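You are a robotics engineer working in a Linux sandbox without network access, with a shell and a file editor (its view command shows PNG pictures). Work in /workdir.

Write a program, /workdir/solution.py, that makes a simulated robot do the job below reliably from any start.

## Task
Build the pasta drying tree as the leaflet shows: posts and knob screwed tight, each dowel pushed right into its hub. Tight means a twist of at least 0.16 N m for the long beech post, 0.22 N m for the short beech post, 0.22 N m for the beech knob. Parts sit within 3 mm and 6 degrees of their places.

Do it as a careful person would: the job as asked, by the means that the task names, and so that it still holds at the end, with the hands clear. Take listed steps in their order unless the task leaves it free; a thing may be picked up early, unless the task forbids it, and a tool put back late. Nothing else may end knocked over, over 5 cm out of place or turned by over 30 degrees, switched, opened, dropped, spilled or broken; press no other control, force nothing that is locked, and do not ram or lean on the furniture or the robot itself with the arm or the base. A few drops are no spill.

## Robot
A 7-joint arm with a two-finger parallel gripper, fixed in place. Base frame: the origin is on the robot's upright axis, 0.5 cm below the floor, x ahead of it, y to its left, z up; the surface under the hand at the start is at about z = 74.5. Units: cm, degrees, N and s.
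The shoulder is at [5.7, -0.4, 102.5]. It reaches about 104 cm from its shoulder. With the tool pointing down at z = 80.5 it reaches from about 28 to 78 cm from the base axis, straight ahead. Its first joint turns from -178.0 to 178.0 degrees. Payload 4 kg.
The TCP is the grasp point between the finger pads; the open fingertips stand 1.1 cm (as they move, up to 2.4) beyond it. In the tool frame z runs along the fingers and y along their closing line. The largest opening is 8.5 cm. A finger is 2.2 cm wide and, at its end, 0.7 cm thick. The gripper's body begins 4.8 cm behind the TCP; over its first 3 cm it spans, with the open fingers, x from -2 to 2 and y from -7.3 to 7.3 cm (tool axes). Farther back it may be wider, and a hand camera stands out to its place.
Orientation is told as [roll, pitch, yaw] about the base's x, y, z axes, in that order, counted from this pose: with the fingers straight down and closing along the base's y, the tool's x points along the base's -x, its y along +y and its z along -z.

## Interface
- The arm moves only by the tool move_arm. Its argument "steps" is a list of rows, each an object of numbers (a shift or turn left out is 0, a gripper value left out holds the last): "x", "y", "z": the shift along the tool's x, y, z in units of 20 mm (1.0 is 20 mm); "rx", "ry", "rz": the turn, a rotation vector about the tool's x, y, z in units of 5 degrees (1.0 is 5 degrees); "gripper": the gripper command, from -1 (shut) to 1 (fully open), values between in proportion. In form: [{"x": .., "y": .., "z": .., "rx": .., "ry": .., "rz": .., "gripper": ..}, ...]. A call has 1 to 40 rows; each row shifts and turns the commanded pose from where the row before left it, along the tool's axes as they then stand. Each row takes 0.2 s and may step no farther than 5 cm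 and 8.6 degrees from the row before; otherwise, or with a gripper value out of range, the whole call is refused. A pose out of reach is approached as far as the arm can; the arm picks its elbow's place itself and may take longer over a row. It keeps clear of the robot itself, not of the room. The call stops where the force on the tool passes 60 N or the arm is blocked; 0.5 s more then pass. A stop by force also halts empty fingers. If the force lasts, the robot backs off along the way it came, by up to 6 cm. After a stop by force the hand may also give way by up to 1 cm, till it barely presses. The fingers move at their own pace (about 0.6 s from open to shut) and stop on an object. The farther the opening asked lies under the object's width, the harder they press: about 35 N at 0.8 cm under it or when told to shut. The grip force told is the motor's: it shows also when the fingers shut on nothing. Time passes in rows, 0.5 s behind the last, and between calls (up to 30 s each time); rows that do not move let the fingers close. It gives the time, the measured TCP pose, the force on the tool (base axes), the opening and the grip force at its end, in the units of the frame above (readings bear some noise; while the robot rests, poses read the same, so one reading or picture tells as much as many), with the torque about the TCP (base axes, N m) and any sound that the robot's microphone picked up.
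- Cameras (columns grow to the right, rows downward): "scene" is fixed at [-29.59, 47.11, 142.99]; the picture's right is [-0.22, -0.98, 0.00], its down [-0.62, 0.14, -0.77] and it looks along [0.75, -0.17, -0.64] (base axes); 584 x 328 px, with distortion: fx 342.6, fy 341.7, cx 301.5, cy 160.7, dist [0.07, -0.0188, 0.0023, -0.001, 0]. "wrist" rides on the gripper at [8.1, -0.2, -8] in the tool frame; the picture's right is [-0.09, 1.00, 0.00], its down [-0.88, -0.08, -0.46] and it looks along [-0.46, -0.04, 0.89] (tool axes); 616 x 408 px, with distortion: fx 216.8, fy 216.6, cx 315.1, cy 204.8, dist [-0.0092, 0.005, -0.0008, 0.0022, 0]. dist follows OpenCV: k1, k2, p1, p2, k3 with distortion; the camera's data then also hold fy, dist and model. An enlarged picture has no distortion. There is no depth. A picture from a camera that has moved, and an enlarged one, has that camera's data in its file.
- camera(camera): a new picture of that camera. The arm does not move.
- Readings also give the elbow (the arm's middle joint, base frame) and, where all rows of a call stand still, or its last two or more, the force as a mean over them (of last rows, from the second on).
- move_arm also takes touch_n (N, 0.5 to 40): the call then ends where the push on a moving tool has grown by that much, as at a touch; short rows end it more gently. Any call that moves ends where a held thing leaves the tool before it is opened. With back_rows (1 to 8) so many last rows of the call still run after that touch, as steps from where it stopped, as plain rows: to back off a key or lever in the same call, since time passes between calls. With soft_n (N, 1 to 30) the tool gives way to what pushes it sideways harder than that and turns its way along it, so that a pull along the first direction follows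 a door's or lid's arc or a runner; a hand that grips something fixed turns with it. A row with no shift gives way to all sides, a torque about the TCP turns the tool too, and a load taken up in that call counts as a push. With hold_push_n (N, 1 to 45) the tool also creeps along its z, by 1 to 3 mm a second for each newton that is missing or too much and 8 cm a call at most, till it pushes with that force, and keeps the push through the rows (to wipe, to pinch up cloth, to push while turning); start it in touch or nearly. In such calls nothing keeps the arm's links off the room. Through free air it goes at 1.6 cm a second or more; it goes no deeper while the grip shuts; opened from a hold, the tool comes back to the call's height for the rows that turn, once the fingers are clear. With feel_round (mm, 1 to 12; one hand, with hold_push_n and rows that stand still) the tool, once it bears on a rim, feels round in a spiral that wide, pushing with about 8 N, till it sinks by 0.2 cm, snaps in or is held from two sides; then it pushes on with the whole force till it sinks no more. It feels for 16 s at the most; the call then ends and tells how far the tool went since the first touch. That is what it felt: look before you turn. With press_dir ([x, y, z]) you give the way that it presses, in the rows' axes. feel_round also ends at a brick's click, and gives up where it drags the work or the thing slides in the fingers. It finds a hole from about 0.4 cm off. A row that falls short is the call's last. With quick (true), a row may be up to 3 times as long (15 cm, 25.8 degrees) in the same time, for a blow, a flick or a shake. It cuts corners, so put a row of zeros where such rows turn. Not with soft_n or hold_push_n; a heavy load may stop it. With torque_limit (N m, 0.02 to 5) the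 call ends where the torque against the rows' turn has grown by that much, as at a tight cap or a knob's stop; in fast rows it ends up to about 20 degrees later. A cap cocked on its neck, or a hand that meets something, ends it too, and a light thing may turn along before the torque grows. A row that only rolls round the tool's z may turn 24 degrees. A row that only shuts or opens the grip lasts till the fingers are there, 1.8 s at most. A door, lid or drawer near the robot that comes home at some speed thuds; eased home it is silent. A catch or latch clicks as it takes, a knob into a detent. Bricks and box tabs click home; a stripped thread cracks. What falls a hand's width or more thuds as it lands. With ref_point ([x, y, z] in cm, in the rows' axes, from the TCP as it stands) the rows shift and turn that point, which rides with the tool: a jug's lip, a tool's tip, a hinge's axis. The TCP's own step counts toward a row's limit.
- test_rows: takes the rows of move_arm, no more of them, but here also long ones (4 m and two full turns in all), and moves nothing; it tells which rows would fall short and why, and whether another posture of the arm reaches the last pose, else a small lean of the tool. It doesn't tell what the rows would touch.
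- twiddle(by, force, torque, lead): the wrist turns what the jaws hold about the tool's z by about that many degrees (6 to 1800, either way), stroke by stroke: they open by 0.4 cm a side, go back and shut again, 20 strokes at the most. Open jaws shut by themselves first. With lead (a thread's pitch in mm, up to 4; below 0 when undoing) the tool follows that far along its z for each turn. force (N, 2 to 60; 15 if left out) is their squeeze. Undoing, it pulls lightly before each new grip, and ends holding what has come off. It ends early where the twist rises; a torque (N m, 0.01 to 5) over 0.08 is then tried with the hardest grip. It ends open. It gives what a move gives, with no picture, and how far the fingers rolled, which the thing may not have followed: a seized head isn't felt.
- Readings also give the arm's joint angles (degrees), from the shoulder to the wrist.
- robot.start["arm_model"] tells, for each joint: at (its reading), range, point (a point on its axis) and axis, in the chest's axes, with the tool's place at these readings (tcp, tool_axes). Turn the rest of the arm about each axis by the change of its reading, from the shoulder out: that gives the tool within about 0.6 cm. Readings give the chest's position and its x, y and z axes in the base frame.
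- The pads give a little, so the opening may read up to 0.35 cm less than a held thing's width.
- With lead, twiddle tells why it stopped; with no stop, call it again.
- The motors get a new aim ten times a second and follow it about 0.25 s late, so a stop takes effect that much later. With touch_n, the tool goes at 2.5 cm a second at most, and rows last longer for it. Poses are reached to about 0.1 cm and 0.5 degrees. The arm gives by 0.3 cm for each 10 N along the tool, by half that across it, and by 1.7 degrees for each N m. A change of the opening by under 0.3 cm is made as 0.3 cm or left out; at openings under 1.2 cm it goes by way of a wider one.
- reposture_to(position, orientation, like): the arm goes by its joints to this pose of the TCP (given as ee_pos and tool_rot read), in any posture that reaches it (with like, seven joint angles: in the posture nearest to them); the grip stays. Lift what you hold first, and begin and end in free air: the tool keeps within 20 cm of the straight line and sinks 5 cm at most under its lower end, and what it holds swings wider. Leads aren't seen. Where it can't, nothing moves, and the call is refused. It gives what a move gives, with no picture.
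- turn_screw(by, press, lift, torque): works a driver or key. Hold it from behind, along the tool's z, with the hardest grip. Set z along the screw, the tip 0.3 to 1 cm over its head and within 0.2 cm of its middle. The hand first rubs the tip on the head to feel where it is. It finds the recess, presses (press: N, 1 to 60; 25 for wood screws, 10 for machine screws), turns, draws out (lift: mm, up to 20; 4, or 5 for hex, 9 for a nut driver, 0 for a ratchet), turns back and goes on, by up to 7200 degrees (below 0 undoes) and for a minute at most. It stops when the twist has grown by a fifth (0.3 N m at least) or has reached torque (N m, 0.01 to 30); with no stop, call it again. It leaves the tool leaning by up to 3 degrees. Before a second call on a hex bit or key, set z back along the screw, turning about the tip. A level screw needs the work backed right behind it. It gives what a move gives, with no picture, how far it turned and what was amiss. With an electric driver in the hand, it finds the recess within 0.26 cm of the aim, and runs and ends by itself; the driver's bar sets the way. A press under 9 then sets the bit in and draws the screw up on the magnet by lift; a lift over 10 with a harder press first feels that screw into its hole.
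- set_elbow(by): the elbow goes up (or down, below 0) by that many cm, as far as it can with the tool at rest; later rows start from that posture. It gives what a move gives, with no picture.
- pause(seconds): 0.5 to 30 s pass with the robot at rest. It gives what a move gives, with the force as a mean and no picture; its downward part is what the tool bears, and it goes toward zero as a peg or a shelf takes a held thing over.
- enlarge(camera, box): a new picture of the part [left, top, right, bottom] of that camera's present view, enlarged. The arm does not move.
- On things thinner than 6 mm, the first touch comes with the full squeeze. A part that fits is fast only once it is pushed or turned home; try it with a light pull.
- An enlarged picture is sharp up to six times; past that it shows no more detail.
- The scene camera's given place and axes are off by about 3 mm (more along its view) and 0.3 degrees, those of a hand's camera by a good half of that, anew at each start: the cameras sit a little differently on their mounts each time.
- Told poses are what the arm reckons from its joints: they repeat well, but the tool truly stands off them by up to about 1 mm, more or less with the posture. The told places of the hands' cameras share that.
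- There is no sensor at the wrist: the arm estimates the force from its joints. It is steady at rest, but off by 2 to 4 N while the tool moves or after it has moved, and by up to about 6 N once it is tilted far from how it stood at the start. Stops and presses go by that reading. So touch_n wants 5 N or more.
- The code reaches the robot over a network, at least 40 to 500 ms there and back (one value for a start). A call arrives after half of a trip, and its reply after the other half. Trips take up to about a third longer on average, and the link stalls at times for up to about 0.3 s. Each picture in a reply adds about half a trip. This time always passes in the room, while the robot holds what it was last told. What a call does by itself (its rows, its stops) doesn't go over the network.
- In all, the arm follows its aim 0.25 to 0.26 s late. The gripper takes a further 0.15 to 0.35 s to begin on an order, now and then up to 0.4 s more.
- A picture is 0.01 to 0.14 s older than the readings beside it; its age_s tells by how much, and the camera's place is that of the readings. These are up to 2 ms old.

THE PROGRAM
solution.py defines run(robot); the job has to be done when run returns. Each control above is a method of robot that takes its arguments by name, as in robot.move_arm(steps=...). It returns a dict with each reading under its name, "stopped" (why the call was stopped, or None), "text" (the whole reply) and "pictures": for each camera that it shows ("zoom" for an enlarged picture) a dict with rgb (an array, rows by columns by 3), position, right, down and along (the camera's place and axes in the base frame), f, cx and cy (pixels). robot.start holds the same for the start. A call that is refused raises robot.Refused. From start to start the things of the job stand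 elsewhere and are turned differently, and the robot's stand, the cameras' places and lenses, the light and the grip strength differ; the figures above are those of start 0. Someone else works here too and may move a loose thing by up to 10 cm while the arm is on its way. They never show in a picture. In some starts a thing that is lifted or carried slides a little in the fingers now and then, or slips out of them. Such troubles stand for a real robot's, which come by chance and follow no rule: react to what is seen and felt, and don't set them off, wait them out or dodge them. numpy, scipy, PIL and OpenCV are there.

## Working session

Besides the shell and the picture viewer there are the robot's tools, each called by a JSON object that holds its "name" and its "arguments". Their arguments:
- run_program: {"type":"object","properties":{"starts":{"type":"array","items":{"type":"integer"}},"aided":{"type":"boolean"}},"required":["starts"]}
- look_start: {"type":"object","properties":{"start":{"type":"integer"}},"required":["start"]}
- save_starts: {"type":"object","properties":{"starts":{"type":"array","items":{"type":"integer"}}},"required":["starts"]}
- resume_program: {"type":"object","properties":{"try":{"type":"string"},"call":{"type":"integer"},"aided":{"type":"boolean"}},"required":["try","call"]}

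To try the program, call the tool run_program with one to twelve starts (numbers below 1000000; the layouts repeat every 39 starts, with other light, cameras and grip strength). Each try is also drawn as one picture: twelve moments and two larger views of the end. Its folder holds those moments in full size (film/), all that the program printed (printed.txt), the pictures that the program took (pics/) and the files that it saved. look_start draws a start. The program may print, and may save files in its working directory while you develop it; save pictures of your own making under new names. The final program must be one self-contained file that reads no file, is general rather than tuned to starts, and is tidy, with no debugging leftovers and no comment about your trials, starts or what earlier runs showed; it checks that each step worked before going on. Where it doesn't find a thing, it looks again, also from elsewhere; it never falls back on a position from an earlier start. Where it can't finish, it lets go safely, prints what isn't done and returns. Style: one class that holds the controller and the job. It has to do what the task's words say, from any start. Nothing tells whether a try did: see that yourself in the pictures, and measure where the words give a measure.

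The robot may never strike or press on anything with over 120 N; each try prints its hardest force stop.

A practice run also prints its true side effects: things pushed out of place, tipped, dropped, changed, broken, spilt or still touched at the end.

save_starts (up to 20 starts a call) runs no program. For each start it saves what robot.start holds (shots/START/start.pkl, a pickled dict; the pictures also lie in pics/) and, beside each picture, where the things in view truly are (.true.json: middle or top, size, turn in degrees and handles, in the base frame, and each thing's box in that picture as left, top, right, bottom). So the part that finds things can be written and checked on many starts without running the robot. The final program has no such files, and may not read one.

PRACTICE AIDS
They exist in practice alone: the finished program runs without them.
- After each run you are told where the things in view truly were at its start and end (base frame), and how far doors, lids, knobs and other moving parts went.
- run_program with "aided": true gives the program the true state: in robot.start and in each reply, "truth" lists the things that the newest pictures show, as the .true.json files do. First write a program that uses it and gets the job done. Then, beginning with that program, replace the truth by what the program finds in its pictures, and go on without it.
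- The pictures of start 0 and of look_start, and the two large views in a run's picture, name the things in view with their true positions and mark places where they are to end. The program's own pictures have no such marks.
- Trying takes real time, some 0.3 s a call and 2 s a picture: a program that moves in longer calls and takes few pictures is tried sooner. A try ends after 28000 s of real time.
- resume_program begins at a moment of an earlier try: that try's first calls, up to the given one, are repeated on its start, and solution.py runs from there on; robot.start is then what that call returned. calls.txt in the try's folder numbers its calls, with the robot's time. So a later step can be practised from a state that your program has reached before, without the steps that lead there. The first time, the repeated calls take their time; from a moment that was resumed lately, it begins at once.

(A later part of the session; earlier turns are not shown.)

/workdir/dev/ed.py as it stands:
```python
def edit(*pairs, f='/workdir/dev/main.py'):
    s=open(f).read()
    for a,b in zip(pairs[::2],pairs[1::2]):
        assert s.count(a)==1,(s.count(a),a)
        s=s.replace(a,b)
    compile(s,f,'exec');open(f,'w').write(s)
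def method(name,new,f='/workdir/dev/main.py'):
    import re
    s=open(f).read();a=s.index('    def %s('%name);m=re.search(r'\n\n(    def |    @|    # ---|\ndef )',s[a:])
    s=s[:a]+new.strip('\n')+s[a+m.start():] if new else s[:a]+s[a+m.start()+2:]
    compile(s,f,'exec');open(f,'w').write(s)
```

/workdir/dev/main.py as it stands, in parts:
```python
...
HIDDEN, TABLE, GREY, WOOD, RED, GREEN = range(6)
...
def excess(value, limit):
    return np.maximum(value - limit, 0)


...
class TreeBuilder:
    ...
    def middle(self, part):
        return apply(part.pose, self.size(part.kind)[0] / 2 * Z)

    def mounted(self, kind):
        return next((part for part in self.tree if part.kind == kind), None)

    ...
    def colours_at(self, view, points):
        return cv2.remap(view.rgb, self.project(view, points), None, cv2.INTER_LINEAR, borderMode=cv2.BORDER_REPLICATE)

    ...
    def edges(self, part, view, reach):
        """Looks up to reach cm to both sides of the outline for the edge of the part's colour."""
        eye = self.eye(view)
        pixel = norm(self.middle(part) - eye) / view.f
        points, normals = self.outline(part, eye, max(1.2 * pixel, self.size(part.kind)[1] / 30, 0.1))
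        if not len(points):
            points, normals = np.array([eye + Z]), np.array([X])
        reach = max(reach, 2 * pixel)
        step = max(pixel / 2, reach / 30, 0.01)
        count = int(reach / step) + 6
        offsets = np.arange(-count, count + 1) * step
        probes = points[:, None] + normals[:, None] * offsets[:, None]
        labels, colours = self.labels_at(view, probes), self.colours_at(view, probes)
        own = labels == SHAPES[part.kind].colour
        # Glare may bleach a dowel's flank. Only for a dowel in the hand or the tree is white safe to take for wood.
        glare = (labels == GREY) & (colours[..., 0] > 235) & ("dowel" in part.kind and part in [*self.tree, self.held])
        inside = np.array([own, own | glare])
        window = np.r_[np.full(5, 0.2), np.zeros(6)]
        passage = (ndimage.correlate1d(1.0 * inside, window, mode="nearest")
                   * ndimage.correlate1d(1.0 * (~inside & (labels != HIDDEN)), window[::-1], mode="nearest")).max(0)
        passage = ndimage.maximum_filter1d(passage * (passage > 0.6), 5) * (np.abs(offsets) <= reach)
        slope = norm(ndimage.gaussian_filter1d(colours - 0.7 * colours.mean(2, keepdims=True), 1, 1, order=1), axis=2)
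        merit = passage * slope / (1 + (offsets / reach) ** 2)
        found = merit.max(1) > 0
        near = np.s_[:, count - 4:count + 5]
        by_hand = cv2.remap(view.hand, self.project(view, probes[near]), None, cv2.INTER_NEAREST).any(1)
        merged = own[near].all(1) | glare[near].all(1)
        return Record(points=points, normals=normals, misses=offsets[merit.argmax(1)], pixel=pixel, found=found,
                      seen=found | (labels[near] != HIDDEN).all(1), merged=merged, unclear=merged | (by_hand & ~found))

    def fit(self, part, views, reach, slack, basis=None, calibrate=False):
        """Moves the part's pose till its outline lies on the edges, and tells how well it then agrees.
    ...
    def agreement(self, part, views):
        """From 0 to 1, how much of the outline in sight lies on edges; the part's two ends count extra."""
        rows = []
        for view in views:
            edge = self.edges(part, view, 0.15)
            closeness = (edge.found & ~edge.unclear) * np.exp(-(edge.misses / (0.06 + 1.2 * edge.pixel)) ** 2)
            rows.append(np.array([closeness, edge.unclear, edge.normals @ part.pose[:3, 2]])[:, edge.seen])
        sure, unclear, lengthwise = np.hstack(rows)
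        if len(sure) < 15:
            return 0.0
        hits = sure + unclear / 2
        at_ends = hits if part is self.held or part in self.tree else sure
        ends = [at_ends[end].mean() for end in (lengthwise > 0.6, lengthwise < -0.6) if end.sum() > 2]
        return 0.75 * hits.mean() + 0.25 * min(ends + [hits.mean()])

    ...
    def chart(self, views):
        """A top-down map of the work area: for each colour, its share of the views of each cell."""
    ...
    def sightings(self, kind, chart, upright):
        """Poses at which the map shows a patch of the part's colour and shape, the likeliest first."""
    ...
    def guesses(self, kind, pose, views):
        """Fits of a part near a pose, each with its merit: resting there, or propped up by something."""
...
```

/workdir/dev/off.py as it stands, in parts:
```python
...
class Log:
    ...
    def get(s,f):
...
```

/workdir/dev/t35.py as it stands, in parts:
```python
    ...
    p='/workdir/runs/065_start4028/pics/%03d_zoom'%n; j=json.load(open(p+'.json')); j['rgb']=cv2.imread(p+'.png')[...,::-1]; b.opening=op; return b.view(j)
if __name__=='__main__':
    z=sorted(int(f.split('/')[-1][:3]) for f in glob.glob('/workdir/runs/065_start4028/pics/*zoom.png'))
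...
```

View /workdir/view/a.png

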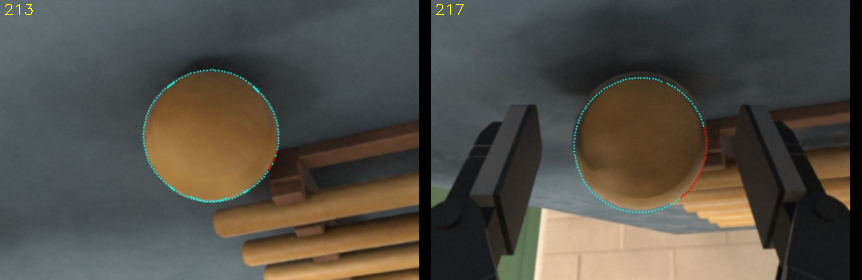

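{"name": "run_program", "arguments": {"starts": [4028,3,24,829], "aided": true}}

```text
start 4028: the program ran to its end; ended at 412 s after 160 calls; force stops 0; side effects: none; picture: runs/069_start4028/film.png
truly, at the start (base frame, cm): marble base middle [51.8, 45.8, 75.7], turned -122.0 degrees; green hub middle [29.8, 30.7, 75.4], turned -88.0 degrees; short dowel middle [18.1, 77.3, 76.0], turned -65.0 degrees; short dowel middle [19.4, 74.6, 76.0], turned -65.0 degrees; short dowel middle [20.8, 71.4, 76.0], turned -65.0 degrees; short dowel middle [22.2, 68.5, 76.0], turned -65.0 degrees; short dowel middle [23.5, 65.8, 76.0], turned -65.0 degrees; red hub middle [26.5, 38.5, 75.4], turned 14.0 degrees; long dowel middle [61.5, 21.7, 76.0], turned -53.0 degrees; long dowel middle [63.6, 19.0, 76.0], turned -53.0 degrees; long dowel middle [65.6, 16.4, 76.0], turned -53.0 degrees; long dowel middle [67.5, 13.8, 76.0], turned -53.0 degrees; long dowel middle [69.5, 11.3, 76.0], turned -53.0 degrees; long dowel middle [71.4, 8.7, 76.0], turned -53.0 degrees; long beech post middle [39.0, 62.0, 75.8], turned 76.0 degrees; short beech post middle [54.5, 27.9, 75.8], turned -74.0 degrees
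truly, at the end (base frame, cm): marble base middle [51.8, 45.8, 75.7], turned -122.0 degrees; green hub middle [29.8, 30.7, 75.4], turned -88.0 degrees; short dowel middle [18.1, 77.3, 76.0], turned -65.0 degrees; short dowel middle [19.4, 74.6, 76.0], turned -65.0 degrees; short dowel middle [20.8, 71.4, 76.0], turned -65.0 degrees; short dowel middle [22.2, 68.5, 76.0], turned -65.0 degrees; short dowel middle [23.5, 65.8, 76.0], turned -65.0 degrees; red hub middle [26.5, 38.5, 75.4], turned 14.0 degrees; long dowel middle [61.6, 21.6, 76.0], turned -53.0 degrees; long dowel middle [63.6, 19.0, 76.0], turned -53.0 degrees; long dowel middle [65.6, 16.4, 76.0], turned -53.0 degrees; long dowel middle [67.5, 13.8, 76.0], turned -53.0 degrees; long dowel middle [69.5, 11.3, 76.0], turned -53.0 degrees; long dowel middle [71.4, 8.7, 76.0], turned -53.0 degrees; long beech post middle [39.0, 62.0, 75.8], turned 76.0 degrees; short beech post middle [62.3, 29.6, 75.8], turned -174.0 degrees

start 3: the program ran to its end; ended at 490 s after 176 calls; force stops 0; side effects: none; picture: runs/069_start3/film.png
truly, at the start (base frame, cm): marble base middle [42.5, 5.3, 75.8], turned 177.0 degrees; green hub middle [41.6, -15.7, 75.4], turned -101.0 degrees; short dowel middle [51.2, 44.9, 76.1], turned -88.0 degrees; short dowel middle [51.3, 41.6, 76.1], turned -88.0 degrees; short dowel middle [51.5, 38.3, 76.1], turned -88.0 degrees; short dowel middle [51.6, 35.0, 76.1], turned -88.0 degrees; short dowel middle [51.7, 31.6, 76.1], turned -88.0 degrees; red hub middle [44.9, 18.7, 75.4], turned -86.0 degrees; long dowel middle [55.6, -25.9, 76.1], turned -112.0 degrees; long dowel middle [54.4, -28.9, 76.1], turned -112.0 degrees; long dowel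 middle [53.1, -32.0, 76.1], turned -112.0 degrees; long dowel middle [51.9, -35.1, 76.1], turned -112.0 degrees; long dowel middle [50.6, -38.1, 76.1], turned -112.0 degrees; long dowel middle [49.4, -41.2, 76.1], turned -112.0 degrees; long beech post middle [54.4, 18.7, 75.8], turned -81.0 degrees; short beech post middle [53.8, -10.1, 75.8], turned 26.0 degrees
truly, at the end (base frame, cm): marble base middle [42.5, 5.3, 75.8], turned 177.0 degrees; green hub middle [41.6, -15.7, 75.4], turned -101.0 degrees; short dowel middle [51.2, 44.9, 76.1], turned -88.0 degrees; short dowel middle [51.3, 41.6, 76.1], turned -88.0 degrees; short dowel middle [51.5, 38.3, 76.1], turned -88.0 degrees; short dowel middle [51.6, 35.0, 76.1], turned -88.0 degrees; short dowel middle [51.7, 31.6, 76.1], turned -88.0 degrees; red hub middle [44.9, 18.7, 75.4], turned -86.0 degrees; long dowel middle [55.6, -25.9, 76.1], turned -112.0 degrees; long dowel middle [54.4, -28.9, 76.1], turned -112.0 degrees; long dowel middle [53.6, -32.1, 76.1], turned -113.0 degrees; long dowel middle [52.1, -35.1, 76.1], turned -111.0 degrees; long dowel middle [50.6, -38.2, 76.1], turned -112.0 degrees; long dowel middle [49.4, -41.2, 76.1], turned -112.0 degrees; long beech post middle [54.4, 18.7, 75.8], turned -81.0 degrees; short beech post middle [53.8, -10.1, 75.8], turned 26.0 degrees

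start 24: the program ran to its end; ended at 170 s after 63 calls; force stops 0; side effects: none; picture: runs/069_start24/film.png
truly, at the start (base frame, cm): marble base middle [53.1, 39.6, 76.4], turned -67.0 degrees; green hub middle [30.0, 26.7, 76.1], turned -44.0 degrees; short dowel middle [14.2, 60.5, 76.7], turned -57.0 degrees; short dowel middle [16.0, 57.8, 76.7], turned -57.0 degrees; short dowel middle [17.7, 55.1, 76.7], turned -57.0 degrees; short dowel middle [19.5, 52.4, 76.7], turned -57.0 degrees; short dowel middle [21.2, 49.7, 76.7], turned -57.0 degrees; red hub middle [55.3, 20.1, 76.1], turned -24.0 degrees; long dowel middle [58.5, 10.3, 76.7], turned -37.0 degrees; long dowel middle [61.2, 8.2, 76.7], turned -37.0 degrees; long dowel middle [63.7, 6.4, 76.7], turned -37.0 degrees; long dowel middle [66.4, 4.3, 76.7], turned -37.0 degrees; long dowel middle [68.8, 2.5, 76.7], turned -37.0 degrees; long dowel middle [71.4, 0.6, 76.7], turned -37.0 degrees; long beech post middle [38.9, 50.4, 76.5], turned -114.0 degrees; short beech post middle [64.6, 24.3, 76.4], turned -45.0 degrees
truly, at the end (base frame, cm): marble base middle [53.1, 39.6, 76.4], turned -67.0 degrees; green hub middle [30.0, 26.7, 76.1], turned -44.0 degrees; short dowel middle [14.2, 60.5, 76.7], turned -57.0 degrees; short dowel middle [16.0, 57.8, 76.7], turned -57.0 degrees; short dowel middle [17.7, 55.1, 76.7], turned -57.0 degrees; short dowel middle [19.5, 52.4, 76.7], turned -57.0 degrees; short dowel middle [21.2, 49.7, 76.7], turned -57.0 degrees; red hub middle [55.3, 20.1, 76.1], turned -24.0 degrees; long dowel middle [58.5, 10.3, 76.7], turned -37.0 degrees; long dowel middle [61.2, 8.2, 76.7], turned -37.0 degrees; long dowel middle [63.7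, 6.4, 76.7], turned -37.0 degrees; long dowel middle [66.4, 4.3, 76.7], turned -37.0 degrees; long dowel middle [68.8, 2.5, 76.7], turned -37.0 degrees; long dowel middle [71.4, 0.6, 76.7], turned -37.0 degrees; long beech post middle [38.9, 50.4, 76.5], turned -114.0 degrees; short beech post middle [64.6, 24.3, 76.4], turned -45.0 degrees

start 829: the program ran to its end; ended at 334 s after 129 calls; force stops 0; side effects: none; picture: runs/069_start829/film.png
truly, at the start (base frame, cm): marble base middle [47.8, 25.3, 75.7], turned -70.0 degrees; green hub middle [31.8, 16.9, 75.4], turned -140.0 degrees; short dowel middle [33.6, 62.6, 76.0], turned -23.0 degrees; short dowel middle [36.6, 61.3, 76.0], turned -23.0 degrees; short dowel middle [39.4, 60.2, 76.0], turned -23.0 degrees; short dowel middle [42.6, 58.9, 76.0], turned -23.0 degrees; short dowel middle [45.6, 57.6, 76.0], turned -23.0 degrees; red hub middle [33.6, 39.5, 75.4], turned 76.0 degrees; long dowel middle [63.6, 4.8, 76.0], turned -57.0 degrees; long dowel middle [65.2, 2.2, 76.0], turned -57.0 degrees; long dowel middle [67.1, -0.6, 76.0], turned -57.0 degrees; long dowel middle [68.9, -3.3, 76.0], turned -57.0 degrees; long dowel middle [70.7, -6.0, 76.0], turned -57.0 degrees; long dowel middle [72.5, -8.7, 76.0], turned -57.0 degrees; long beech post middle [60.8, 19.2, 75.8], turned -114.0 degrees; short beech post middle [53.0, 52.0, 75.8], turned -142.0 degrees
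truly, at the end (base frame, cm): marble base middle [47.8, 25.3, 75.7], turned -70.0 degrees; green hub middle [31.8, 16.9, 75.4], turned -140.0 degrees; short dowel middle [33.6, 62.6, 76.0], turned -23.0 degrees; short dowel middle [36.6, 61.3, 76.0], turned -23.0 degrees; short dowel middle [39.4, 60.2, 76.0], turned -23.0 degrees; short dowel middle [42.6, 58.9, 76.0], turned -23.0 degrees; short dowel middle [45.6, 57.6, 76.0], turned -23.0 degrees; red hub middle [33.6, 39.5, 75.4], turned 76.0 degrees; long dowel middle [63.6, 4.8, 76.0], turned -57.0 degrees; long dowel middle [65.2, 2.2, 76.0], turned -57.0 degrees; long dowel middle [67.1, -0.6, 76.0], turned -57.0 degrees; long dowel middle [68.9, -3.3, 76.0], turned -57.0 degrees; long dowel middle [70.7, -6.0, 76.0], turned -57.0 degrees; long dowel middle [72.5, -8.7, 76.0], turned -57.0 degrees; long beech post middle [60.8, 19.2, 75.8], turned -114.0 degrees; short beech post middle [53.0, 52.0, 75.8], turned -142.0 degrees
```

```bash
cd /workdir && for d in runs/069_*; do echo $d; sed -n '/plan knob/,$p' $d/printed.txt | grep -v '^$' | grep -v 'fit base' | cut -c1-170; done
```

```text
runs/069_start24
   #38 t99 plan knob [39.4 29.1 76.9] ('cost 0.22', 0, [16, 56, 0, 89, -39, 69, 149])
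   #40 t120 fit knob 0.96 d [ 0.07 -0.15  0.01] [ 0.  0. -0.] 
   #44 t128 fit knob 0.84 d [-0.11 -0.   -0.02] [ 0.  0. -0.] 
   #46 t132 took knob 4.2 4.19 34.8
   #63 t169 survey 16 missing {}
   #63 t169 plan knob [39.9 29.4 76.7] None
CRASH Traceback (most recent call last):
  File "solution.py", line 1511, in run
    try: (globals().get('custom') or Dev.build)(b)
         ~~~~~~~~~~~~~~~~~~~~~~~~~~~~~~~~~~~~~~^^^
  File "solution.py", line 1533, in custom
    b.take(knob, b.plan_move(knob, G, goals)); b.put_down(goals)
    ~~~~~~^^^^^^^^^^^^^^^^^^^^^^^^^^^^^^^^^^^
  File "solution.py", line 1473, in take
    super().take(part, plan); s.say('took', part.kind, s.opening, '%.2f' % plan.grasp.width, s.robot.last['gripper_force'])
    ~~~~~~~~~~~~^^^^^^^^^^^^
  File "solution.py", line 916, in take
    self.seize(part, plan)
    ~~~~~~~~~~^^^^^^^^^^^^
  File "solution.py", line 902, in seize
    raise RuntimeError(f"the {part.kind} is out of the hand's reach")
RuntimeError: the knob is out of the hand's reach
END calls 63 t 169 real 129 mount [ 0.06  0.18 -0.22] [-0.05 -0.01 -0.01] [0.1  0.02]
runs/069_start3
   #37 t77 plan knob [31.8 -3.6 76.3] ('cost 0.26', 0, [21, 50, 0, 113, 27, 60, -169])
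   #39 t98 fit knob 0.96 d [0.06 0.06 0.08] [ 0.  0. -0.] 
   #43 t105 fit knob 0.85 d [ 0.   -0.05 -0.02] [ 0.  0. -0.] 
   #45 t109 took knob 4.27 4.32 29.2
   #61 t144 survey 16 missing {}
   #61 t144 plan knob [ 39.3 -24.6  76. ] ('cost 0.55', 3, [-69, 69, 0, 84, -45, 84, 160])
   #63 t167 at [ 36.  -31.2  79.6] off [-0.12  0.35  0.39] [ 0.5  0.2 -0.1] q [-94  79 -44  72  -6  83 128] [-74  70   0  73 -40  94 154]
   #64 t167 fit knob 0.78 d [-0.06 -0.1  -0.03] [ 0.4 -0.2  1.1] 
   #64 t167 fit knob 0.78 d [-0.05 -0.09  1.15] [ 0.4 -0.2  1.1] 
   #64 t167 fit knob 0.78 d [-1.26 -0.1  -0.03] [ 0.4 -0.2  1.1] 
   #64 t167 fit knob 0.78 d [ 1.14 -0.1  -0.03] [ 0.4 -0.2  1.1] 
   #64 t167 fit knob 0.78 d [-0.05 -1.3  -0.04] [ 0.4 -0.2  1.1] 
   #64 t167 fit knob 0.77 d [-0.06  1.09 -0.02] [ 0.3 -0.2  1.1] 
   #68 t174 fit knob 0.74 d [-0.04  0.01  0.  ] [ 0. -0.  0.] 
   #68 t174 fit knob 0.54 d [-0.03  0.03  0.01] [ 0. -0.  0.] 
   #68 t174 fit knob 0.73 d [-0.34  0.01  0.  ] [ 0. -0.  0.] 
   #68 t174 fit knob 0.74 d [0.26 0.01 0.  ] [ 0. -0.  0.] 
   #68 t174 fit knob 0.73 d [-0.03 -0.28 -0.  ] [ 0. -0.  0.] 
   #68 t174 fit knob 0.74 d [-0.04  0.3   0.  ] [ 0. -0.  0.] 
   #70 t178 took knob 4.3 4.32 28.9
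== ON ITS HEAD
   #86 t213 survey 16 missing {}
found [(array([ 38.99, -24.58,  76.29]), np.float64(-0.9999999999999999))]
== right call 86 t 213 real 173
   #86 t213 plan knob [ 39.  -24.6  76.3] None
   #86 t213 plan knob [ 39.  -24.6  76.3] None
   #86 t213 plan knob [ 39.  -24.6  76.3] ('cost 3.36', 6, [-65, 45, 0, 126, -84, 38, -14])
   #88 t235 fit knob 0.82 d [-0.09 -0.11  0.1 ] [-0. -0.  0.] 
   #92 t242 fit knob 0.73 d [ 0.16  0.02 -0.01] [-0. -0.  0.] 
   #94 t246 took knob 4.3 4.32 28.7
   #98 t259 plan knob [ 39.  -24.6  76. ] None
   #98 t259 plan knob [ 39.  -24.6  76. ] ('cost 0.37', 2, [-19, 50, 0, 95, 26, 60, 30])
   #98 t259 plan knob [ 39.  -24.6  76. ] ('cost 0.37', 2, [-19, 50, 0, 95, 26, 60, 30])
   #101 t267 fit knob 0.94 d [-0.98 -0.    0.07] [-0.2  0.5  0. ] 
   #105 t275 fit knob 0.73 d [-0.4  -0.13  0.01] [ 0. -0. -0.] 
   #105 t275 fit knob 0.32 d [-0.04 -0.2   0.03] [ 0. -0. -0.] 
   #105 t275 fit knob 0.73 d [-0.71 -0.14  0.01] [0. 0. 0.] 
   #105 t275 fit knob 0.73 d [-0.11 -0.13  0.01] [ 0. -0. -0.] 
   #105 t275 fit knob 0.73 d [-0.41 -0.44  0.01] [-0. -0. -0.] 
   #105 t275 fit knob 0.74 d [-0.42  0.14  0.  ] [ 0. -0. -0.] 
   #107 t279 took knob 4.3 4.32 29.0
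   #108 t281 move_arm [ 39.13 -23.89  81.8 ] F [-2.  0. -0.] q [ 9 52 42 96 -1 60 -4] ['stopped in row 11: the held thing left the tool; the commanded pose is now the mea
Trouble: the knob slipped out of the fingers.
   #122 t304 survey 15 missing {'knob': 1}
Trouble: no knob is in sight and in reach.
   #133 t337 survey 16 missing {}
   #133 t337 plan knob [ 42.4 -29.2  76.3] None
   #133 t337 plan knob [ 42.4 -29.2  76.3] None
   #133 t337 plan knob [ 42.4 -29.2  76.3] ('cost 3.54', 6, [-59, 45, 0, 131, -121, 36, -6])
   #135 t358 fit knob 0.48 d [ 0.95 -0.17  0.07] [ 0. -0. -0.] 
Trouble: the knob is not where it was.
   #146 t377 survey 16 missing {}
   #146 t377 plan knob [ 42.9 -29.4  76.3] ('cost 0.10', 0, [-39, 43, 0, 101, 0, 36, 14])
   #148 t398 fit knob 0.55 d [ 0.58 -0.16 -0.03] [ 0.  0. -0.] 
Trouble: the knob looks wrong from close by.
   #159 t416 survey 16 missing {}
   #159 t416 plan knob [ 43.4 -29.5  76.2] ('cost 0.19', 0, [-38, 43, 0, 100, 0, 37, 13])
   #161 t437 fit knob 0.52 d [ 0.08 -0.06 -0.06] [ 0.  0. -0.] 
Trouble: the knob looks wrong from close by.
   #172 t456 survey 16 missing {}
   #172 t456 plan knob [ 42.9 -29.2  76. ] None
   #172 t456 plan knob [ 42.9 -29.2  76. ] ('cost 0.59', 2, [-31, 62, 0, 64, 11, 83, 18])
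   #172 t456 plan knob [ 42.9 -29.2  76. ] ('cost 0.59', 2, [-31, 62, 0, 64, 11, 83, 18])
   #175 t484 fit knob 0.49 d [-0.2  -0.15 -0.05] [-0.  -0.   1.5] 
   #175 t484 fit knob 0.58 d [-0.64  0.    0.62] [ 0.  0. -0.] 
   #175 t484 fit knob 0.49 d [-1.4  -0.16 -0.07] [-0.  -0.1  1.8] 
   #175 t484 fit knob 0.45 d [ 0.47 -0.06 -0.07] [0.  0.1 0. ] 
   #175 t484 fit knob 0.50 d [-0.21 -1.34 -0.07] [ 0.  -0.   1.5] 
   #175 t484 fit knob 0.49 d [-0.19  1.04 -0.05] [-0.1 -0.2  1.5] 
Trouble: the knob looks wrong from close by.
== withdraw call 175 t 484 real 512
END calls 176 t 490 real 518 mount [ 0.06 -0.01 -0.04] [-0.04 -0.02 -0.02] [0.01 0.03]
runs/069_start4028
   #33 t74 plan knob [42.5 27.7 76.3] ('cost 0.22', 0, [62, 57, 0, 87, 40, 69, -148])
   #35 t92 fit knob 0.96 d [0.09 0.03 0.06] [ 0.  0. -0.] 
   #37 t96 trim off [0.02 0.08 0.06] [-0.  -0.1  0. ]
   #39 t99 fit knob 0.89 d [ 0.01 -0.06 -0.01] [ 0.  0. -0.] 
   #41 t104 took knob 4.2 4.21 37.4
   #57 t138 survey 16 missing {}
   #57 t138 plan knob [43.  27.4 76. ] ('cost 0.63', 3, [12, 78, 0, 57, -39, 101, 151])
   #60 t160 fit knob 0.84 d [ 0.19 -0.09 -0.08] [0.2 0.2 1.5] 
   #60 t160 fit knob 0.85 d [ 0.16 -0.07  1.08] [0.1 0.2 1.5] 
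   #64 t168 fit knob 0.69 d [-0.02  0.01  0.  ] [0. 0. 0.] 
   #64 t168 fit knob 0.53 d [-0.01  0.    0.01] [ 0.  0. -0.] 
   #64 t168 fit knob 0.69 d [-0.32  0.    0.  ] [0. 0. 0.] 
   #64 t168 fit knob 0.68 d [ 0.27  0.01 -0.  ] [0.  0.  0.1] 
   #64 t168 fit knob 0.69 d [-0.03 -0.29  0.  ] [0. 0. 0.] 
   #64 t168 fit knob 0.69 d [-0.02  0.3   0.  ] [0.  0.  0.1] 
   #66 t172 took knob 4.2 4.21 37.6
== ON ITS HEAD
   #82 t207 survey 16 missing {}
found [(array([43.1 , 27.54, 76.27]), np.float64(-0.9999999999999999))]
== right call 82 t 207 real 160
   #82 t207 plan knob [43.1 27.5 76.3] None
   #82 t207 plan knob [43.1 27.5 76.3] None
   #82 t207 plan knob [43.1 27.5 76.3] ('cost 3.37', 6, [12, 46, 0, 120, -84, 37, -22])
   #84 t225 fit knob 0.83 d [ 0.16 -0.19  0.05] [-0.  0.  0.] 
   #86 t229 trim off [ 0.03 -0.09 -0.01] [ 0.1 -0.2  0. ]
   #88 t232 fit knob 0.71 d [-0.01  0.15 -0.  ] [-0.  0.  0.] 
   #90 t237 took knob 4.23 4.21 37.6
   #94 t251 plan knob [43.2 27.5 76. ] None
   #94 t251 plan knob [43.2 27.5 76. ] ('cost 0.34', 2, [16, 48, 0, 101, -42, 48, -42])
   #94 t251 plan knob [43.2 27.5 76. ] ('cost 0.34', 2, [16, 48, 0, 101, -42, 48, -42])
   #98 t262 fit knob 0.95 d [-0.83  0.46  0.06] [0.7 0.4 0. ] 
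   #102 t269 fit knob 0.73 d [-0.19  0.39 -0.01] [ 0.  0. -0.] 
   #102 t269 fit knob 0.61 d [-0.48  0.6   0.08] [ 0.  0. -0.] 
   #102 t269 fit knob 0.73 d [-0.5   0.4  -0.01] [ 0. -0. -0.] 
   #102 t269 fit knob 0.75 d [ 0.07  0.42 -0.02] [0. 0. 0.] 
   #102 t269 fit knob 0.72 d [-0.2   0.1  -0.01] [ 0.   0.  -0.1] 
   #102 t269 fit knob 0.73 d [-0.2   0.71 -0.01] [0. 0. 0.] 
   #104 t274 took knob 4.2 4.21 37.2
   #105 t276 move_arm [43.26 27.04 81.77] F [-1.  4. -1.] q [ -5  50 -31  97 -14  48  -6] ['stopped in row 10: the held thing left the tool; the commanded pose is now the
Trouble: the knob slipped out of the fingers.
   #119 t299 survey 16 missing {}
   #119 t299 plan knob [49.6 24.9 76.3] None
   #119 t299 plan knob [49.6 24.9 76.3] None
   #119 t299 plan knob [49.6 24.9 76.3] ('cost 3.36', 6, [52, 47, 0, 115, 85, 36, 29])
   #121 t319 fit knob 0.76 d [-0.02 -0.06  0.1 ] [ 0. -0.  0.] 
   #125 t326 fit knob 0.75 d [ 0.12 -0.05 -0.03] [ 0. -0.  0.] 
   #127 t330 took knob 4.2 4.21 37.5
   #131 t344 plan knob [49.2 24.5 76. ] None
   #131 t344 plan knob [49.2 24.5 76. ] ('cost 0.33', 2, [11, 52, 0, 90, -36, 55, -45])
   #131 t344 plan knob [49.2 24.5 76. ] ('cost 0.33', 2, [11, 52, 0, 90, -36, 55, -45])
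   #134 t353 fit knob 0.94 d [-0.56  0.78 -0.  ] [ 0.1  0.1 -0. ] 
   #138 t361 fit knob 0.77 d [-0.18  0.38 -0.01] [ 0.  0. -0.] 
   #138 t361 fit knob 0.79 d [-0.21  0.43  0.27] [ 0. -0. -0.] 
   #138 t361 fit knob 0.78 d [-0.49  0.39 -0.01] [ 0.  -0.  -0.1] 
   #138 t361 fit knob 0.79 d [ 0.09  0.4  -0.01] [0. 0. 0.] 
   #138 t361 fit knob 0.78 d [-0.18  0.09 -0.01] [ 0.   0.  -0.1] 
   #138 t361 fit knob 0.80 d [-0.19  0.69 -0.01] [0. 0. 0.] 
   #140 t365 took knob 4.2 4.21 36.9
   #144 t378 plan knob [49.2 24.5 76.3] ('cost 1.23', 0, [30, 45, 0, 96, 0, 39, 0])
   #148 t387 fit knob 0.97 d [-0.38  0.41  0.02] [0. 0. 0.] 
   #152 t394 fit knob 0.96 d [ 0.    0.02 -0.  ] [0. 0. 0.] 
   #154 t399 took knob 4.2 4.21 37.2
   #155 t399 fit knob 0.88 d [-0.05 -0.01  0.02] [ 0.1 -0.7  0. ] 
   #155 t399 fit knob 0.89 d [-0.01 -0.    0.  ] [ 0.  -0.3  0. ] 
== withdraw call 155 t 399 real 279
END calls 160 t 412 real 285 mount [-0.01  0.09 -0.15] [-0.03 -0.02 -0.01] [ 0.09 -0.1 ]
runs/069_start829
   #34 t80 plan knob [53.5  7.  76.3] ('cost 0.21', 0, [33, 58, 0, 86, 42, 68, -146])
   #36 t98 fit knob 0.97 d [-0.01 -0.01 -0.05] [ 0.  0. -0.] 
   #40 t105 fit knob 0.84 d [-0.01 -0.06 -0.03] [ 0.  0. -0.] 
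   #42 t109 took knob 4.11 4.20 29.7
   #59 t141 survey 16 missing {}
   #59 t141 plan knob [52.   7.6 76. ] ('cost 0.63', 3, [46, 66, 0, 129, 111, 71, 164])
   #63 t165 fit knob 0.95 d [-0.21  0.1  -0.29] [-0.2 -0.3  0.4] 
   #67 t172 fit knob 0.75 d [ 0.04 -0.01  0.01] [-0.  -0.  -0.1] 
   #67 t172 fit knob 0.52 d [ 0.06 -0.03  0.01] [-0. -0. -0.] 
   #67 t172 fit knob 0.73 d [-0.26 -0.01  0.  ] [-0.  -0.  -0.1] 
   #67 t172 fit knob 0.76 d [ 0.33 -0.01  0.01] [-0.  -0.  -0.1] 
   #67 t172 fit knob 0.75 d [ 0.03 -0.31  0.01] [-0.  -0.  -0.1] 
   #67 t172 fit knob 0.74 d [0.04 0.29 0.01] [-0. -0. -0.] 
   #69 t176 took knob 4.2 4.20 29.3
== ON ITS HEAD
   #85 t211 survey 16 missing {}
found [(array([52.09,  7.73, 76.27]), np.float64(-0.9999999999999998))]
== right call 85 t 211 real 166
   #85 t211 plan knob [52.1  7.7 76.3] None
   #85 t211 plan knob [52.1  7.7 76.3] None
   #85 t211 plan knob [52.1  7.7 76.3] ('cost 3.45', 6, [14, 69, 0, 52, 7, 96, 9])
   #88 t233 fit knob 0.97 d [ 0.12 -0.04  0.05] [-0. -0.  0.] 
   #92 t240 fit knob 0.76 d [-0.21 -0.02 -0.04] [-0. -0.  0.] 
   #94 t244 took knob 4.25 4.20 29.8
   #99 t262 plan knob [52.   7.5 76. ] None
   #99 t262 plan knob [52.   7.5 76. ] ('cost 0.35', 2, [22, 58, 0, 74, 19, 74, 28])
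   #99 t262 plan knob [52.   7.5 76. ] ('cost 0.35', 2, [22, 58, 0, 74, 19, 74, 28])
   #103 t277 fit knob 0.94 d [-0.14 -1.19  0.05] [-0.5  0.3 -1.9] 
   #107 t284 fit knob 0.75 d [-0.24 -0.2   0.  ] [-0.  0.  0.] 
   #107 t284 fit knob 0.76 d [-0.4  -0.4   0.12] [-0.   0.   0.1] 
   #107 t284 fit knob 0.75 d [-0.54 -0.2   0.  ] [-0.  0.  0.] 
   #107 t284 fit knob 0.75 d [ 0.05 -0.21 -0.  ] [-0.  0. -0.] 
   #107 t284 fit knob 0.76 d [-0.25 -0.51  0.  ] [-0.  0. -0.] 
   #107 t284 fit knob 0.77 d [-0.26  0.05 -0.01] [-0.  -0.   0.1] 
   #109 t288 took knob 4.2 4.20 29.5
   #113 t301 plan knob [52.   7.5 76.3] ('cost 0.03', 0, [9, 42, 0, 102, 0, 35, 1])
   #117 t309 fit knob 0.96 d [0.33 0.04 0.09] [0. 0. 0.] 
   #121 t316 fit knob 0.98 d [-0.02  0.05 -0.01] [0. 0. 0.] 
   #123 t320 took knob 4.16 4.20 29.6
   #124 t320 fit knob 0.84 d [ 0.01 -0.11  0.  ] [ 0.  -0.5  0. ] 
   #124 t320 fit knob 0.84 d [-0.01 -0.01 -0.  ] [-0.  -0.4  0. ] 
== withdraw call 124 t 320 real 224
END calls 129 t 334 real 231 mount [-0.07  0.14 -0.12] [-0.02 -0.07 -0.02] [ 0.03 -0.05]
```

```bash
cd /workdir; python - <<'E'
import cv2,numpy as np,glob
L=[('069_start3',101),('069_start3',105),('069_start3',135),('069_start3',148),('069_start4028',98),('069_start4028',102),('069_start3',161),('069_start3',175),('069_start3',88),('069_start3',92),('069_start3',64),('069_start3',68)]
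ims=[]
for r,n in L:
    im=cv2.imread(glob.glob(f'runs/{r}/o{n:03d}_*.jpg')[0]); im=cv2.resize(im,None,fx=.65,fy=.65); cv2.putText(im,f'{r[9:]} {n}',(5,18),0,.55,(0,255,255),1); ims.append(im)
cv2.imwrite('view/a.png',np.vstack([np.hstack(ims[i:i+4]) for i in range(0,12,4)]))
E
```

```text
(no output)
```

View /workdir/view/a.png

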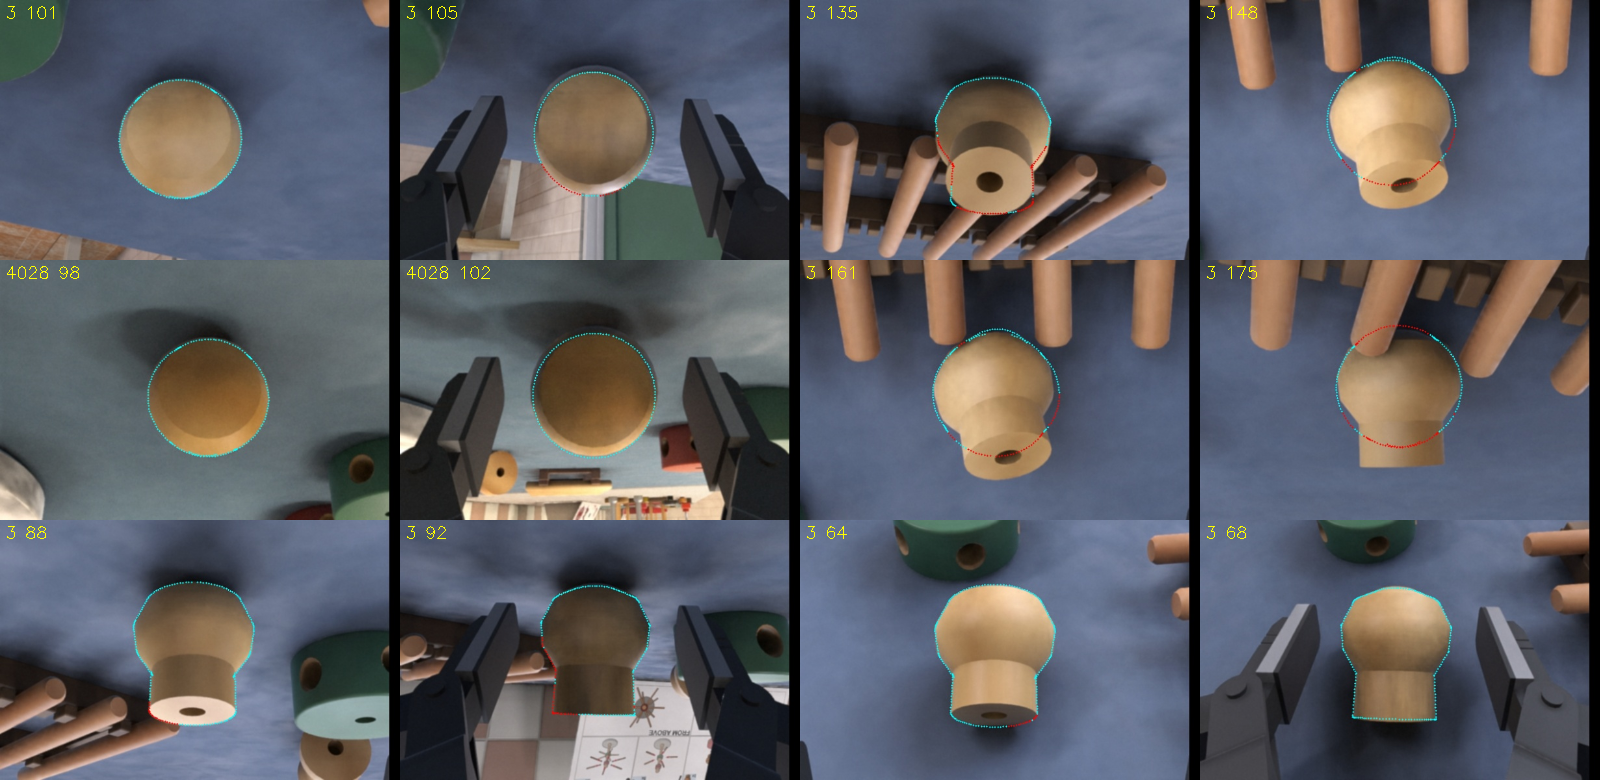

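```bash
cd /workdir && grep -l "slipped out" runs/*/printed.txt | while read f; do echo $f $(grep -B3 "slipped out" $f | grep -E "left the tool|slipped" | sed -E 's/.*move_arm (\[[^]]*\]).*(row [0-9]+).*/\1 \2/; s/Trouble: the //; s/ slipped.*/;/' | tr '\n' ' '); done; ls -d runs/*_start3 | tr '\n' ' '; cat > dev/t38.py <<'E'
from off import *
def agree2(b,part,views,thr=.25):
    rows=[]
    for view in views:
        e=b.edges(part,view,.15)
        step=max(e.pixel/2,.01); pr=e.points[:,None]+e.normals[:,None]*(np.arange(-4,5)*step)[:,None]
        l=b.colours_at(view,pr).sum(2); crisp=l.min(1)<(1-thr)*l.max(1)
        c=(e.found&~e.unclear)*np.exp(-(e.misses/(.06+1.2*e.pixel))**2)
        k=e.merged&crisp
        rows.append(np.array([np.where(k,.8,c),e.unclear&~k,e.normals@part.pose[:3,2]])[:,e.seen])
    sure,unclear,lw=np.hstack(rows); hits=sure+unclear/2
    ends=[sure[e].mean() for e in (lw>.6,lw<-.6) if e.sum()>2]
    return .75*hits.mean()+.25*min(ends+[hits.mean()]),unclear.mean()
if __name__=='__main__':
  L=Log('069_start3')
  for n in (88,92,135,148,161,175):
    b,p,V,f=L.get([x for x in L.fits if x['n']==n][0]); m=b.fit(p,V,*f['args'])
    print(n,'%.2f'%m,[np.round(agree2(b,p,V,t),2) for t in (.1,.15,.25)])
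E
cd dev && python t38.py
```

```text
runs/025_start3/printed.txt [ 41.64 -15.64 80.55] row 7 green hub;
runs/026_start2/printed.txt [47.33 57.49 82.04] row 7 short post; [48.35 57.51 82.12] row 7 short post;
runs/026_start23/printed.txt [ 47.29 -9.68 102.41] row 15 long dowel;
runs/026_start30/printed.txt [ 28.01 40.85 100.1 ] row 12 long dowel;
runs/027_start2/printed.txt [47.31 57.46 82.16] row 7 short post; [48.75 56.04 82.15] row 7 short post;
runs/028_start14/printed.txt [32.39 66.82 81.45] row 7 long post;
runs/028_start24/printed.txt [64.08 24.77 82.04] row 7 short post;
runs/028_start33/printed.txt [61.45 18.99 79.59] row 6 long post;
runs/030_start5/printed.txt raise RuntimeError(f"the {kind}; RuntimeError: the long dowel;
runs/034_start23/printed.txt [ 29.81 -16.21 107.62] row 15 knob;
runs/034_start29/printed.txt [37.25 14.54 80.64] row 7 green hub;
runs/037_start16/printed.txt [45.85 21.35 93.2 ] row 6 red hub;
runs/037_start21/printed.txt [48.12 -7.5 97.37] row 8 green hub;
runs/037_start8/printed.txt [50.64 54.04 80.66] row 7 long post; [59.63 41.77 92.53] row 5 short post;
runs/042_start1037/printed.txt red hub;
runs/042_start621/printed.txt green hub;
runs/042_start725/printed.txt long dowel;
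runs/061_start14/printed.txt [23.77 48.22 87.49] row 5 green hub;
runs/063_start2244/printed.txt red hub; red hub;
runs/063_start2370/printed.txt short post;
runs/065_start4028/printed.txt knob;
runs/069_start3/printed.txt [ 39.13 -23.89 81.8 ] row 11 knob;
runs/069_start4028/printed.txt [43.26 27.04 81.77] row 10 knob;
runs/019_start3 runs/021_start3 runs/022_start3 runs/025_start3 runs/028_start3 runs/069_start3 88 0.82 [array([0.93, 0.01]), array([0.93, 0.01]), array([0.93, 0.01])]
92 0.74 [array([0.83, 0.03]), array([0.83, 0.05]), array([0.81, 0.12])]
135 0.47 [array([0.7 , 0.23]), array([0.66, 0.3 ]), array([0.56, 0.43])]
148 0.55 [array([0.57, 0.16]), array([0.57, 0.18]), array([0.56, 0.2 ])]
161 0.52 [array([0.57, 0.18]), array([0.55, 0.24]), array([0.54, 0.27])]
175 0.51 [array([0.51, 0.48]), array([0.51, 0.48]), array([0.51, 0.48])]
```

```bash
cd /workdir/dev && cp main.py main_069.py && python - <<'E'
from ed import *
edit('''        return Record(points=points, normals=normals, misses=offsets[merit.argmax(1)], pixel=pixel, found=found,
                      seen=found | (labels[near] != HIDDEN).all(1), merged=merged, unclear=merged | (by_hand & ~found))
''','''        lightness = colours[near].sum(2)
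        return Record(points=points, normals=normals, misses=offsets[merit.argmax(1)], pixel=pixel, found=found,
                      seen=found | (labels[near] != HIDDEN).all(1), merged=merged, unclear=merged | (by_hand & ~found),
                      stepped=merged & (lightness.min(1) < 0.88 * lightness.max(1)))
''',
'''            rows.append(np.array([closeness, edge.unclear,''','''            # Against other wood, the knob's outline shows only as a step in lightness.
            closeness += 0.3 * edge.stepped * (part.kind == "knob")
            rows.append(np.array([closeness, edge.unclear,''')
E
python t38.py; cat > t39.py <<'E'
from off import *
from multiprocessing import Pool
def one(run):
    out=[]
    try: L=Log(run)
    except Exception: return out
    for f in [f for f in L.fits if f['kind']=='survey']:
        b,_,V,_=L.get(f)
        if b.mounted('knob') or (b.held and b.held.kind=='knob'): continue
        ch=b.chart(V); c=[]
        for up in (False,True):
            for pose in b.sightings('knob',ch,up): c+=[(m-.1*excess(1.5,2),p) for m,p in b.guesses('knob',pose,V)]
        c.sort(key=lambda x:-x[0]); m,p=c[0]
        o=next((x[0] for x in c if x[1].pose[:3,2]@p.pose[:3,2]<.8 and norm(b.middle(x[1])-b.middle(p))<2.5),0)
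        e=next((x[0] for x in c if norm(b.middle(x[1])-b.middle(p))>2.5),0)
        out.append('%s %d %s z%+.2f m %.2f otherpose %.2f elsewhere %.2f'%(run,f['n'],b.middle(p).round(1),p.pose[2,2],m,o,e))
    return out
if __name__=='__main__':
    runs=sorted(d.split('/')[-2] for pat in ('069','068','061','039','037') for d in glob.glob('/workdir/runs/%s_*/log.pkl'%pat))
    with Pool(4) as P:
        for o in P.imap(one,runs): [print(l) for l in o]
E
nproc; OMP_NUM_THREADS=1 timeout 560 python t39.py
```

```text
88 0.88 [array([0.93, 0.01]), array([0.93, 0.01]), array([0.93, 0.01])]
92 0.81 [array([0.83, 0.03]), array([0.83, 0.05]), array([0.81, 0.12])]
135 0.58 [array([0.7 , 0.23]), array([0.66, 0.3 ]), array([0.56, 0.43])]
148 0.57 [array([0.57, 0.16]), array([0.57, 0.18]), array([0.56, 0.2 ])]
161 0.56 [array([0.57, 0.18]), array([0.55, 0.24]), array([0.54, 0.27])]
175 0.51 [array([0.51, 0.48]), array([0.51, 0.48]), array([0.51, 0.48])]
2
037_start10 38 [53.6  7.1 76.3] z+1.00 m 1.00 otherpose 0.93 elsewhere 0.82
037_start11 33 [42.5 27.7 76.3] z+1.00 m 0.99 otherpose 0.91 elsewhere 0.78
037_start13 32 [40.  34.8 77.1] z+1.00 m 0.99 otherpose 0.94 elsewhere 0.83
037_start16 32 [53.3 20.5 75.6] z+1.00 m 0.98 otherpose 0.91 elsewhere 0.79
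037_start16 154 [53.4 20.5 75.6] z+1.00 m 0.99 otherpose 0.90 elsewhere 0.90
037_start17 33 [51.3 14.2 75.4] z+1.00 m 1.00 otherpose 0.89 elsewhere 0.76
037_start19 33 [31.1 -4.  75.2] z+1.00 m 1.00 otherpose 0.93 elsewhere 0.86
037_start19 46 [31.2 -4.  75.2] z+1.00 m 1.00 otherpose 0.93 elsewhere 0.84
037_start19 59 [ 59.7 -10.1  75.2] z-1.00 m 0.84 otherpose 0.84 elsewhere 0.83
037_start20 36 [61.1  5.6 76.3] z-1.00 m 0.84 otherpose 0.83 elsewhere 0.83
037_start20 103 [50.2 -5.1 76.4] z+1.00 m 0.93 otherpose 0.80 elsewhere 0.83
037_start20 116 [50.2 -5.  76.4] z+1.00 m 0.91 otherpose 0.80 elsewhere 0.84
037_start20 129 [30.1 -6.1 76.3] z+1.00 m 0.99 otherpose 0.94 elsewhere 0.82
037_start21 33 [ 32.6 -18.8  75.9] z+1.00 m 1.00 otherpose 0.91 elsewhere 0.80
037_start21 100 [ 31.3 -20.7  75.9] z+1.00 m 0.99 otherpose 0.91 elsewhere 0.94
037_start21 113 [ 31.2 -20.8  75.9] z+1.00 m 1.00 otherpose 0.88 elsewhere 0.89
037_start21 126 [ 31.3 -20.7  75.9] z+1.00 m 1.00 otherpose 0.92 elsewhere 0.88
037_start21 139 [ 31.2 -20.8  75.9] z+1.00 m 1.00 otherpose 0.91 elsewhere 0.94
037_start21 152 [ 31.3 -20.8  75.9] z+1.00 m 1.00 otherpose 0.88 elsewhere 0.85
037_start6 34 [ 33.3 -25.2  77.1] z+1.00 m 0.99 otherpose 0.92 elsewhere 0.85
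037_start8 34 [38.9 15.8 75.6] z+1.00 m 1.00 otherpose 0.91 elsewhere 0.77
037_start8 55 [38.9 15.8 75.6] z+1.00 m 0.99 otherpose 0.89 elsewhere 0.78
037_start8 131 [38.9 15.8 75.6] z+1.00 m 0.99 otherpose 0.88 elsewhere 0.87
039_start62 33 [ 27.6 -16.4  76.9] z+1.00 m 0.99 otherpose 0.92 elsewhere 0.85
039_start64 35 [30.9  6.  75.9] z+1.00 m 0.99 otherpose 0.91 elsewhere 0.82
039_start65 33 [45.3 13.  75.3] z+1.00 m 1.00 otherpose 0.91 elsewhere 0.78
039_start66 33 [16.7 50.4 75.5] z+1.00 m 0.98 otherpose 0.90 elsewhere 0.84
039_start67 33 [11.1 48.2 76.7] z+1.00 m 1.00 otherpose 0.95 elsewhere 0.83
039_start71 32 [27.2 -8.  75.9] z+1.00 m 0.91 otherpose 0.82 elsewhere 0.80
039_start73 33 [39.4 -8.4 77.1] z+1.00 m 1.00 otherpose 0.93 elsewhere 0.80
039_start74 33 [29.2 26.5 76.7] z+1.00 m 1.00 otherpose 0.91 elsewhere 0.80
039_start74 96 [29.2 26.5 76.7] z+1.00 m 1.00 otherpose 0.92 elsewhere 0.91
039_start75 33 [33.2  4.9 76.1] z+1.00 m 0.99 otherpose 0.91 elsewhere 0.81
039_start76 33 [45.7 17.8 77. ] z+1.00 m 0.98 otherpose 0.93 elsewhere 0.83
039_start77 33 [43.1 16.7 77.2] z+1.00 m 0.99 otherpose 0.92 elsewhere 0.82
039_start80 33 [36.9 45.3 77. ] z+1.00 m 0.97 otherpose 0.89 elsewhere 0.77
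039_start80 57 [36.9 45.3 77. ] z+1.00 m 0.98 otherpose 0.91 elsewhere 0.80
061_start14 33 [41.8 26.9 76.2] z+1.00 m 1.00 otherpose 0.91 elsewhere 0.76
061_start14 113 [41.8 27.  76.2] z+1.00 m 0.99 otherpose 0.90 elsewhere 0.88
061_start62 34 [ 27.6 -16.4  76.9] z+1.00 m 1.00 otherpose 0.93 elsewhere 0.84
061_start725 35 [ 27.6 -16.4  76.9] z+1.00 m 0.99 otherpose 0.93 elsewhere 0.83
061_start829 34 [53.5  7.  76.3] z+1.00 m 1.00 otherpose 0.96 elsewhere 0.83
068_start4028 211 [53.  22.4 76. ] z+0.25 m 0.99 otherpose 0.92 elsewhere 0.92
069_start24 38 [39.4 29.1 76.9] z+1.00 m 1.00 otherpose 0.95 elsewhere 0.86
069_start24 63 [40.  29.4 76.7] z+0.25 m 0.98 otherpose 0.86 elsewhere 0.83
069_start3 37 [31.8 -3.6 76.3] z+1.00 m 1.00 otherpose 0.89 elsewhere 0.82
069_start3 61 [ 39.3 -24.6  76. ] z+0.25 m 0.98 otherpose 0.88 elsewhere 0.82
069_start3 86 [ 39.  -24.6  76.3] z-1.00 m 1.00 otherpose 0.93 elsewhere 0.82
069_start3 122 [ 50.  -11.9  76.3] z+1.00 m 0.82 otherpose 0.81 elsewhere 0.81
069_start3 133 [ 42.5 -29.2  76.3] z-1.00 m 0.87 otherpose 0.82 elsewhere 0.80
069_start3 146 [ 43.3 -29.3  76.3] z-1.00 m 0.88 otherpose 0.86 elsewhere 0.80
069_start3 159 [ 50.  -12.   76.3] z+1.00 m 0.82 otherpose 0.81 elsewhere 0.80
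069_start3 172 [ 42.8 -29.2  76.3] z-1.00 m 0.85 otherpose 0.82 elsewhere 0.80
069_start4028 33 [42.5 27.7 76.3] z+1.00 m 0.99 otherpose 0.95 elsewhere 0.84
069_start4028 57 [43.  27.4 76. ] z+0.25 m 0.96 otherpose 0.91 elsewhere 0.83
069_start4028 82 [43.1 27.5 76.3] z-1.00 m 0.99 otherpose 0.95 elsewhere 0.82
069_start4028 119 [49.6 24.9 76.3] z-1.00 m 0.99 otherpose 0.92 elsewhere 0.81
069_start829 34 [53.5  7.  76.3] z+1.00 m 1.00 otherpose 0.95 elsewhere 0.83
069_start829 59 [52.   7.6 76. ] z+0.25 m 0.99 otherpose 0.91 elsewhere 0.83
069_start829 85 [52.1  7.7 76.3] z-1.00 m 1.00 otherpose 0.95 elsewhere 0.82
```

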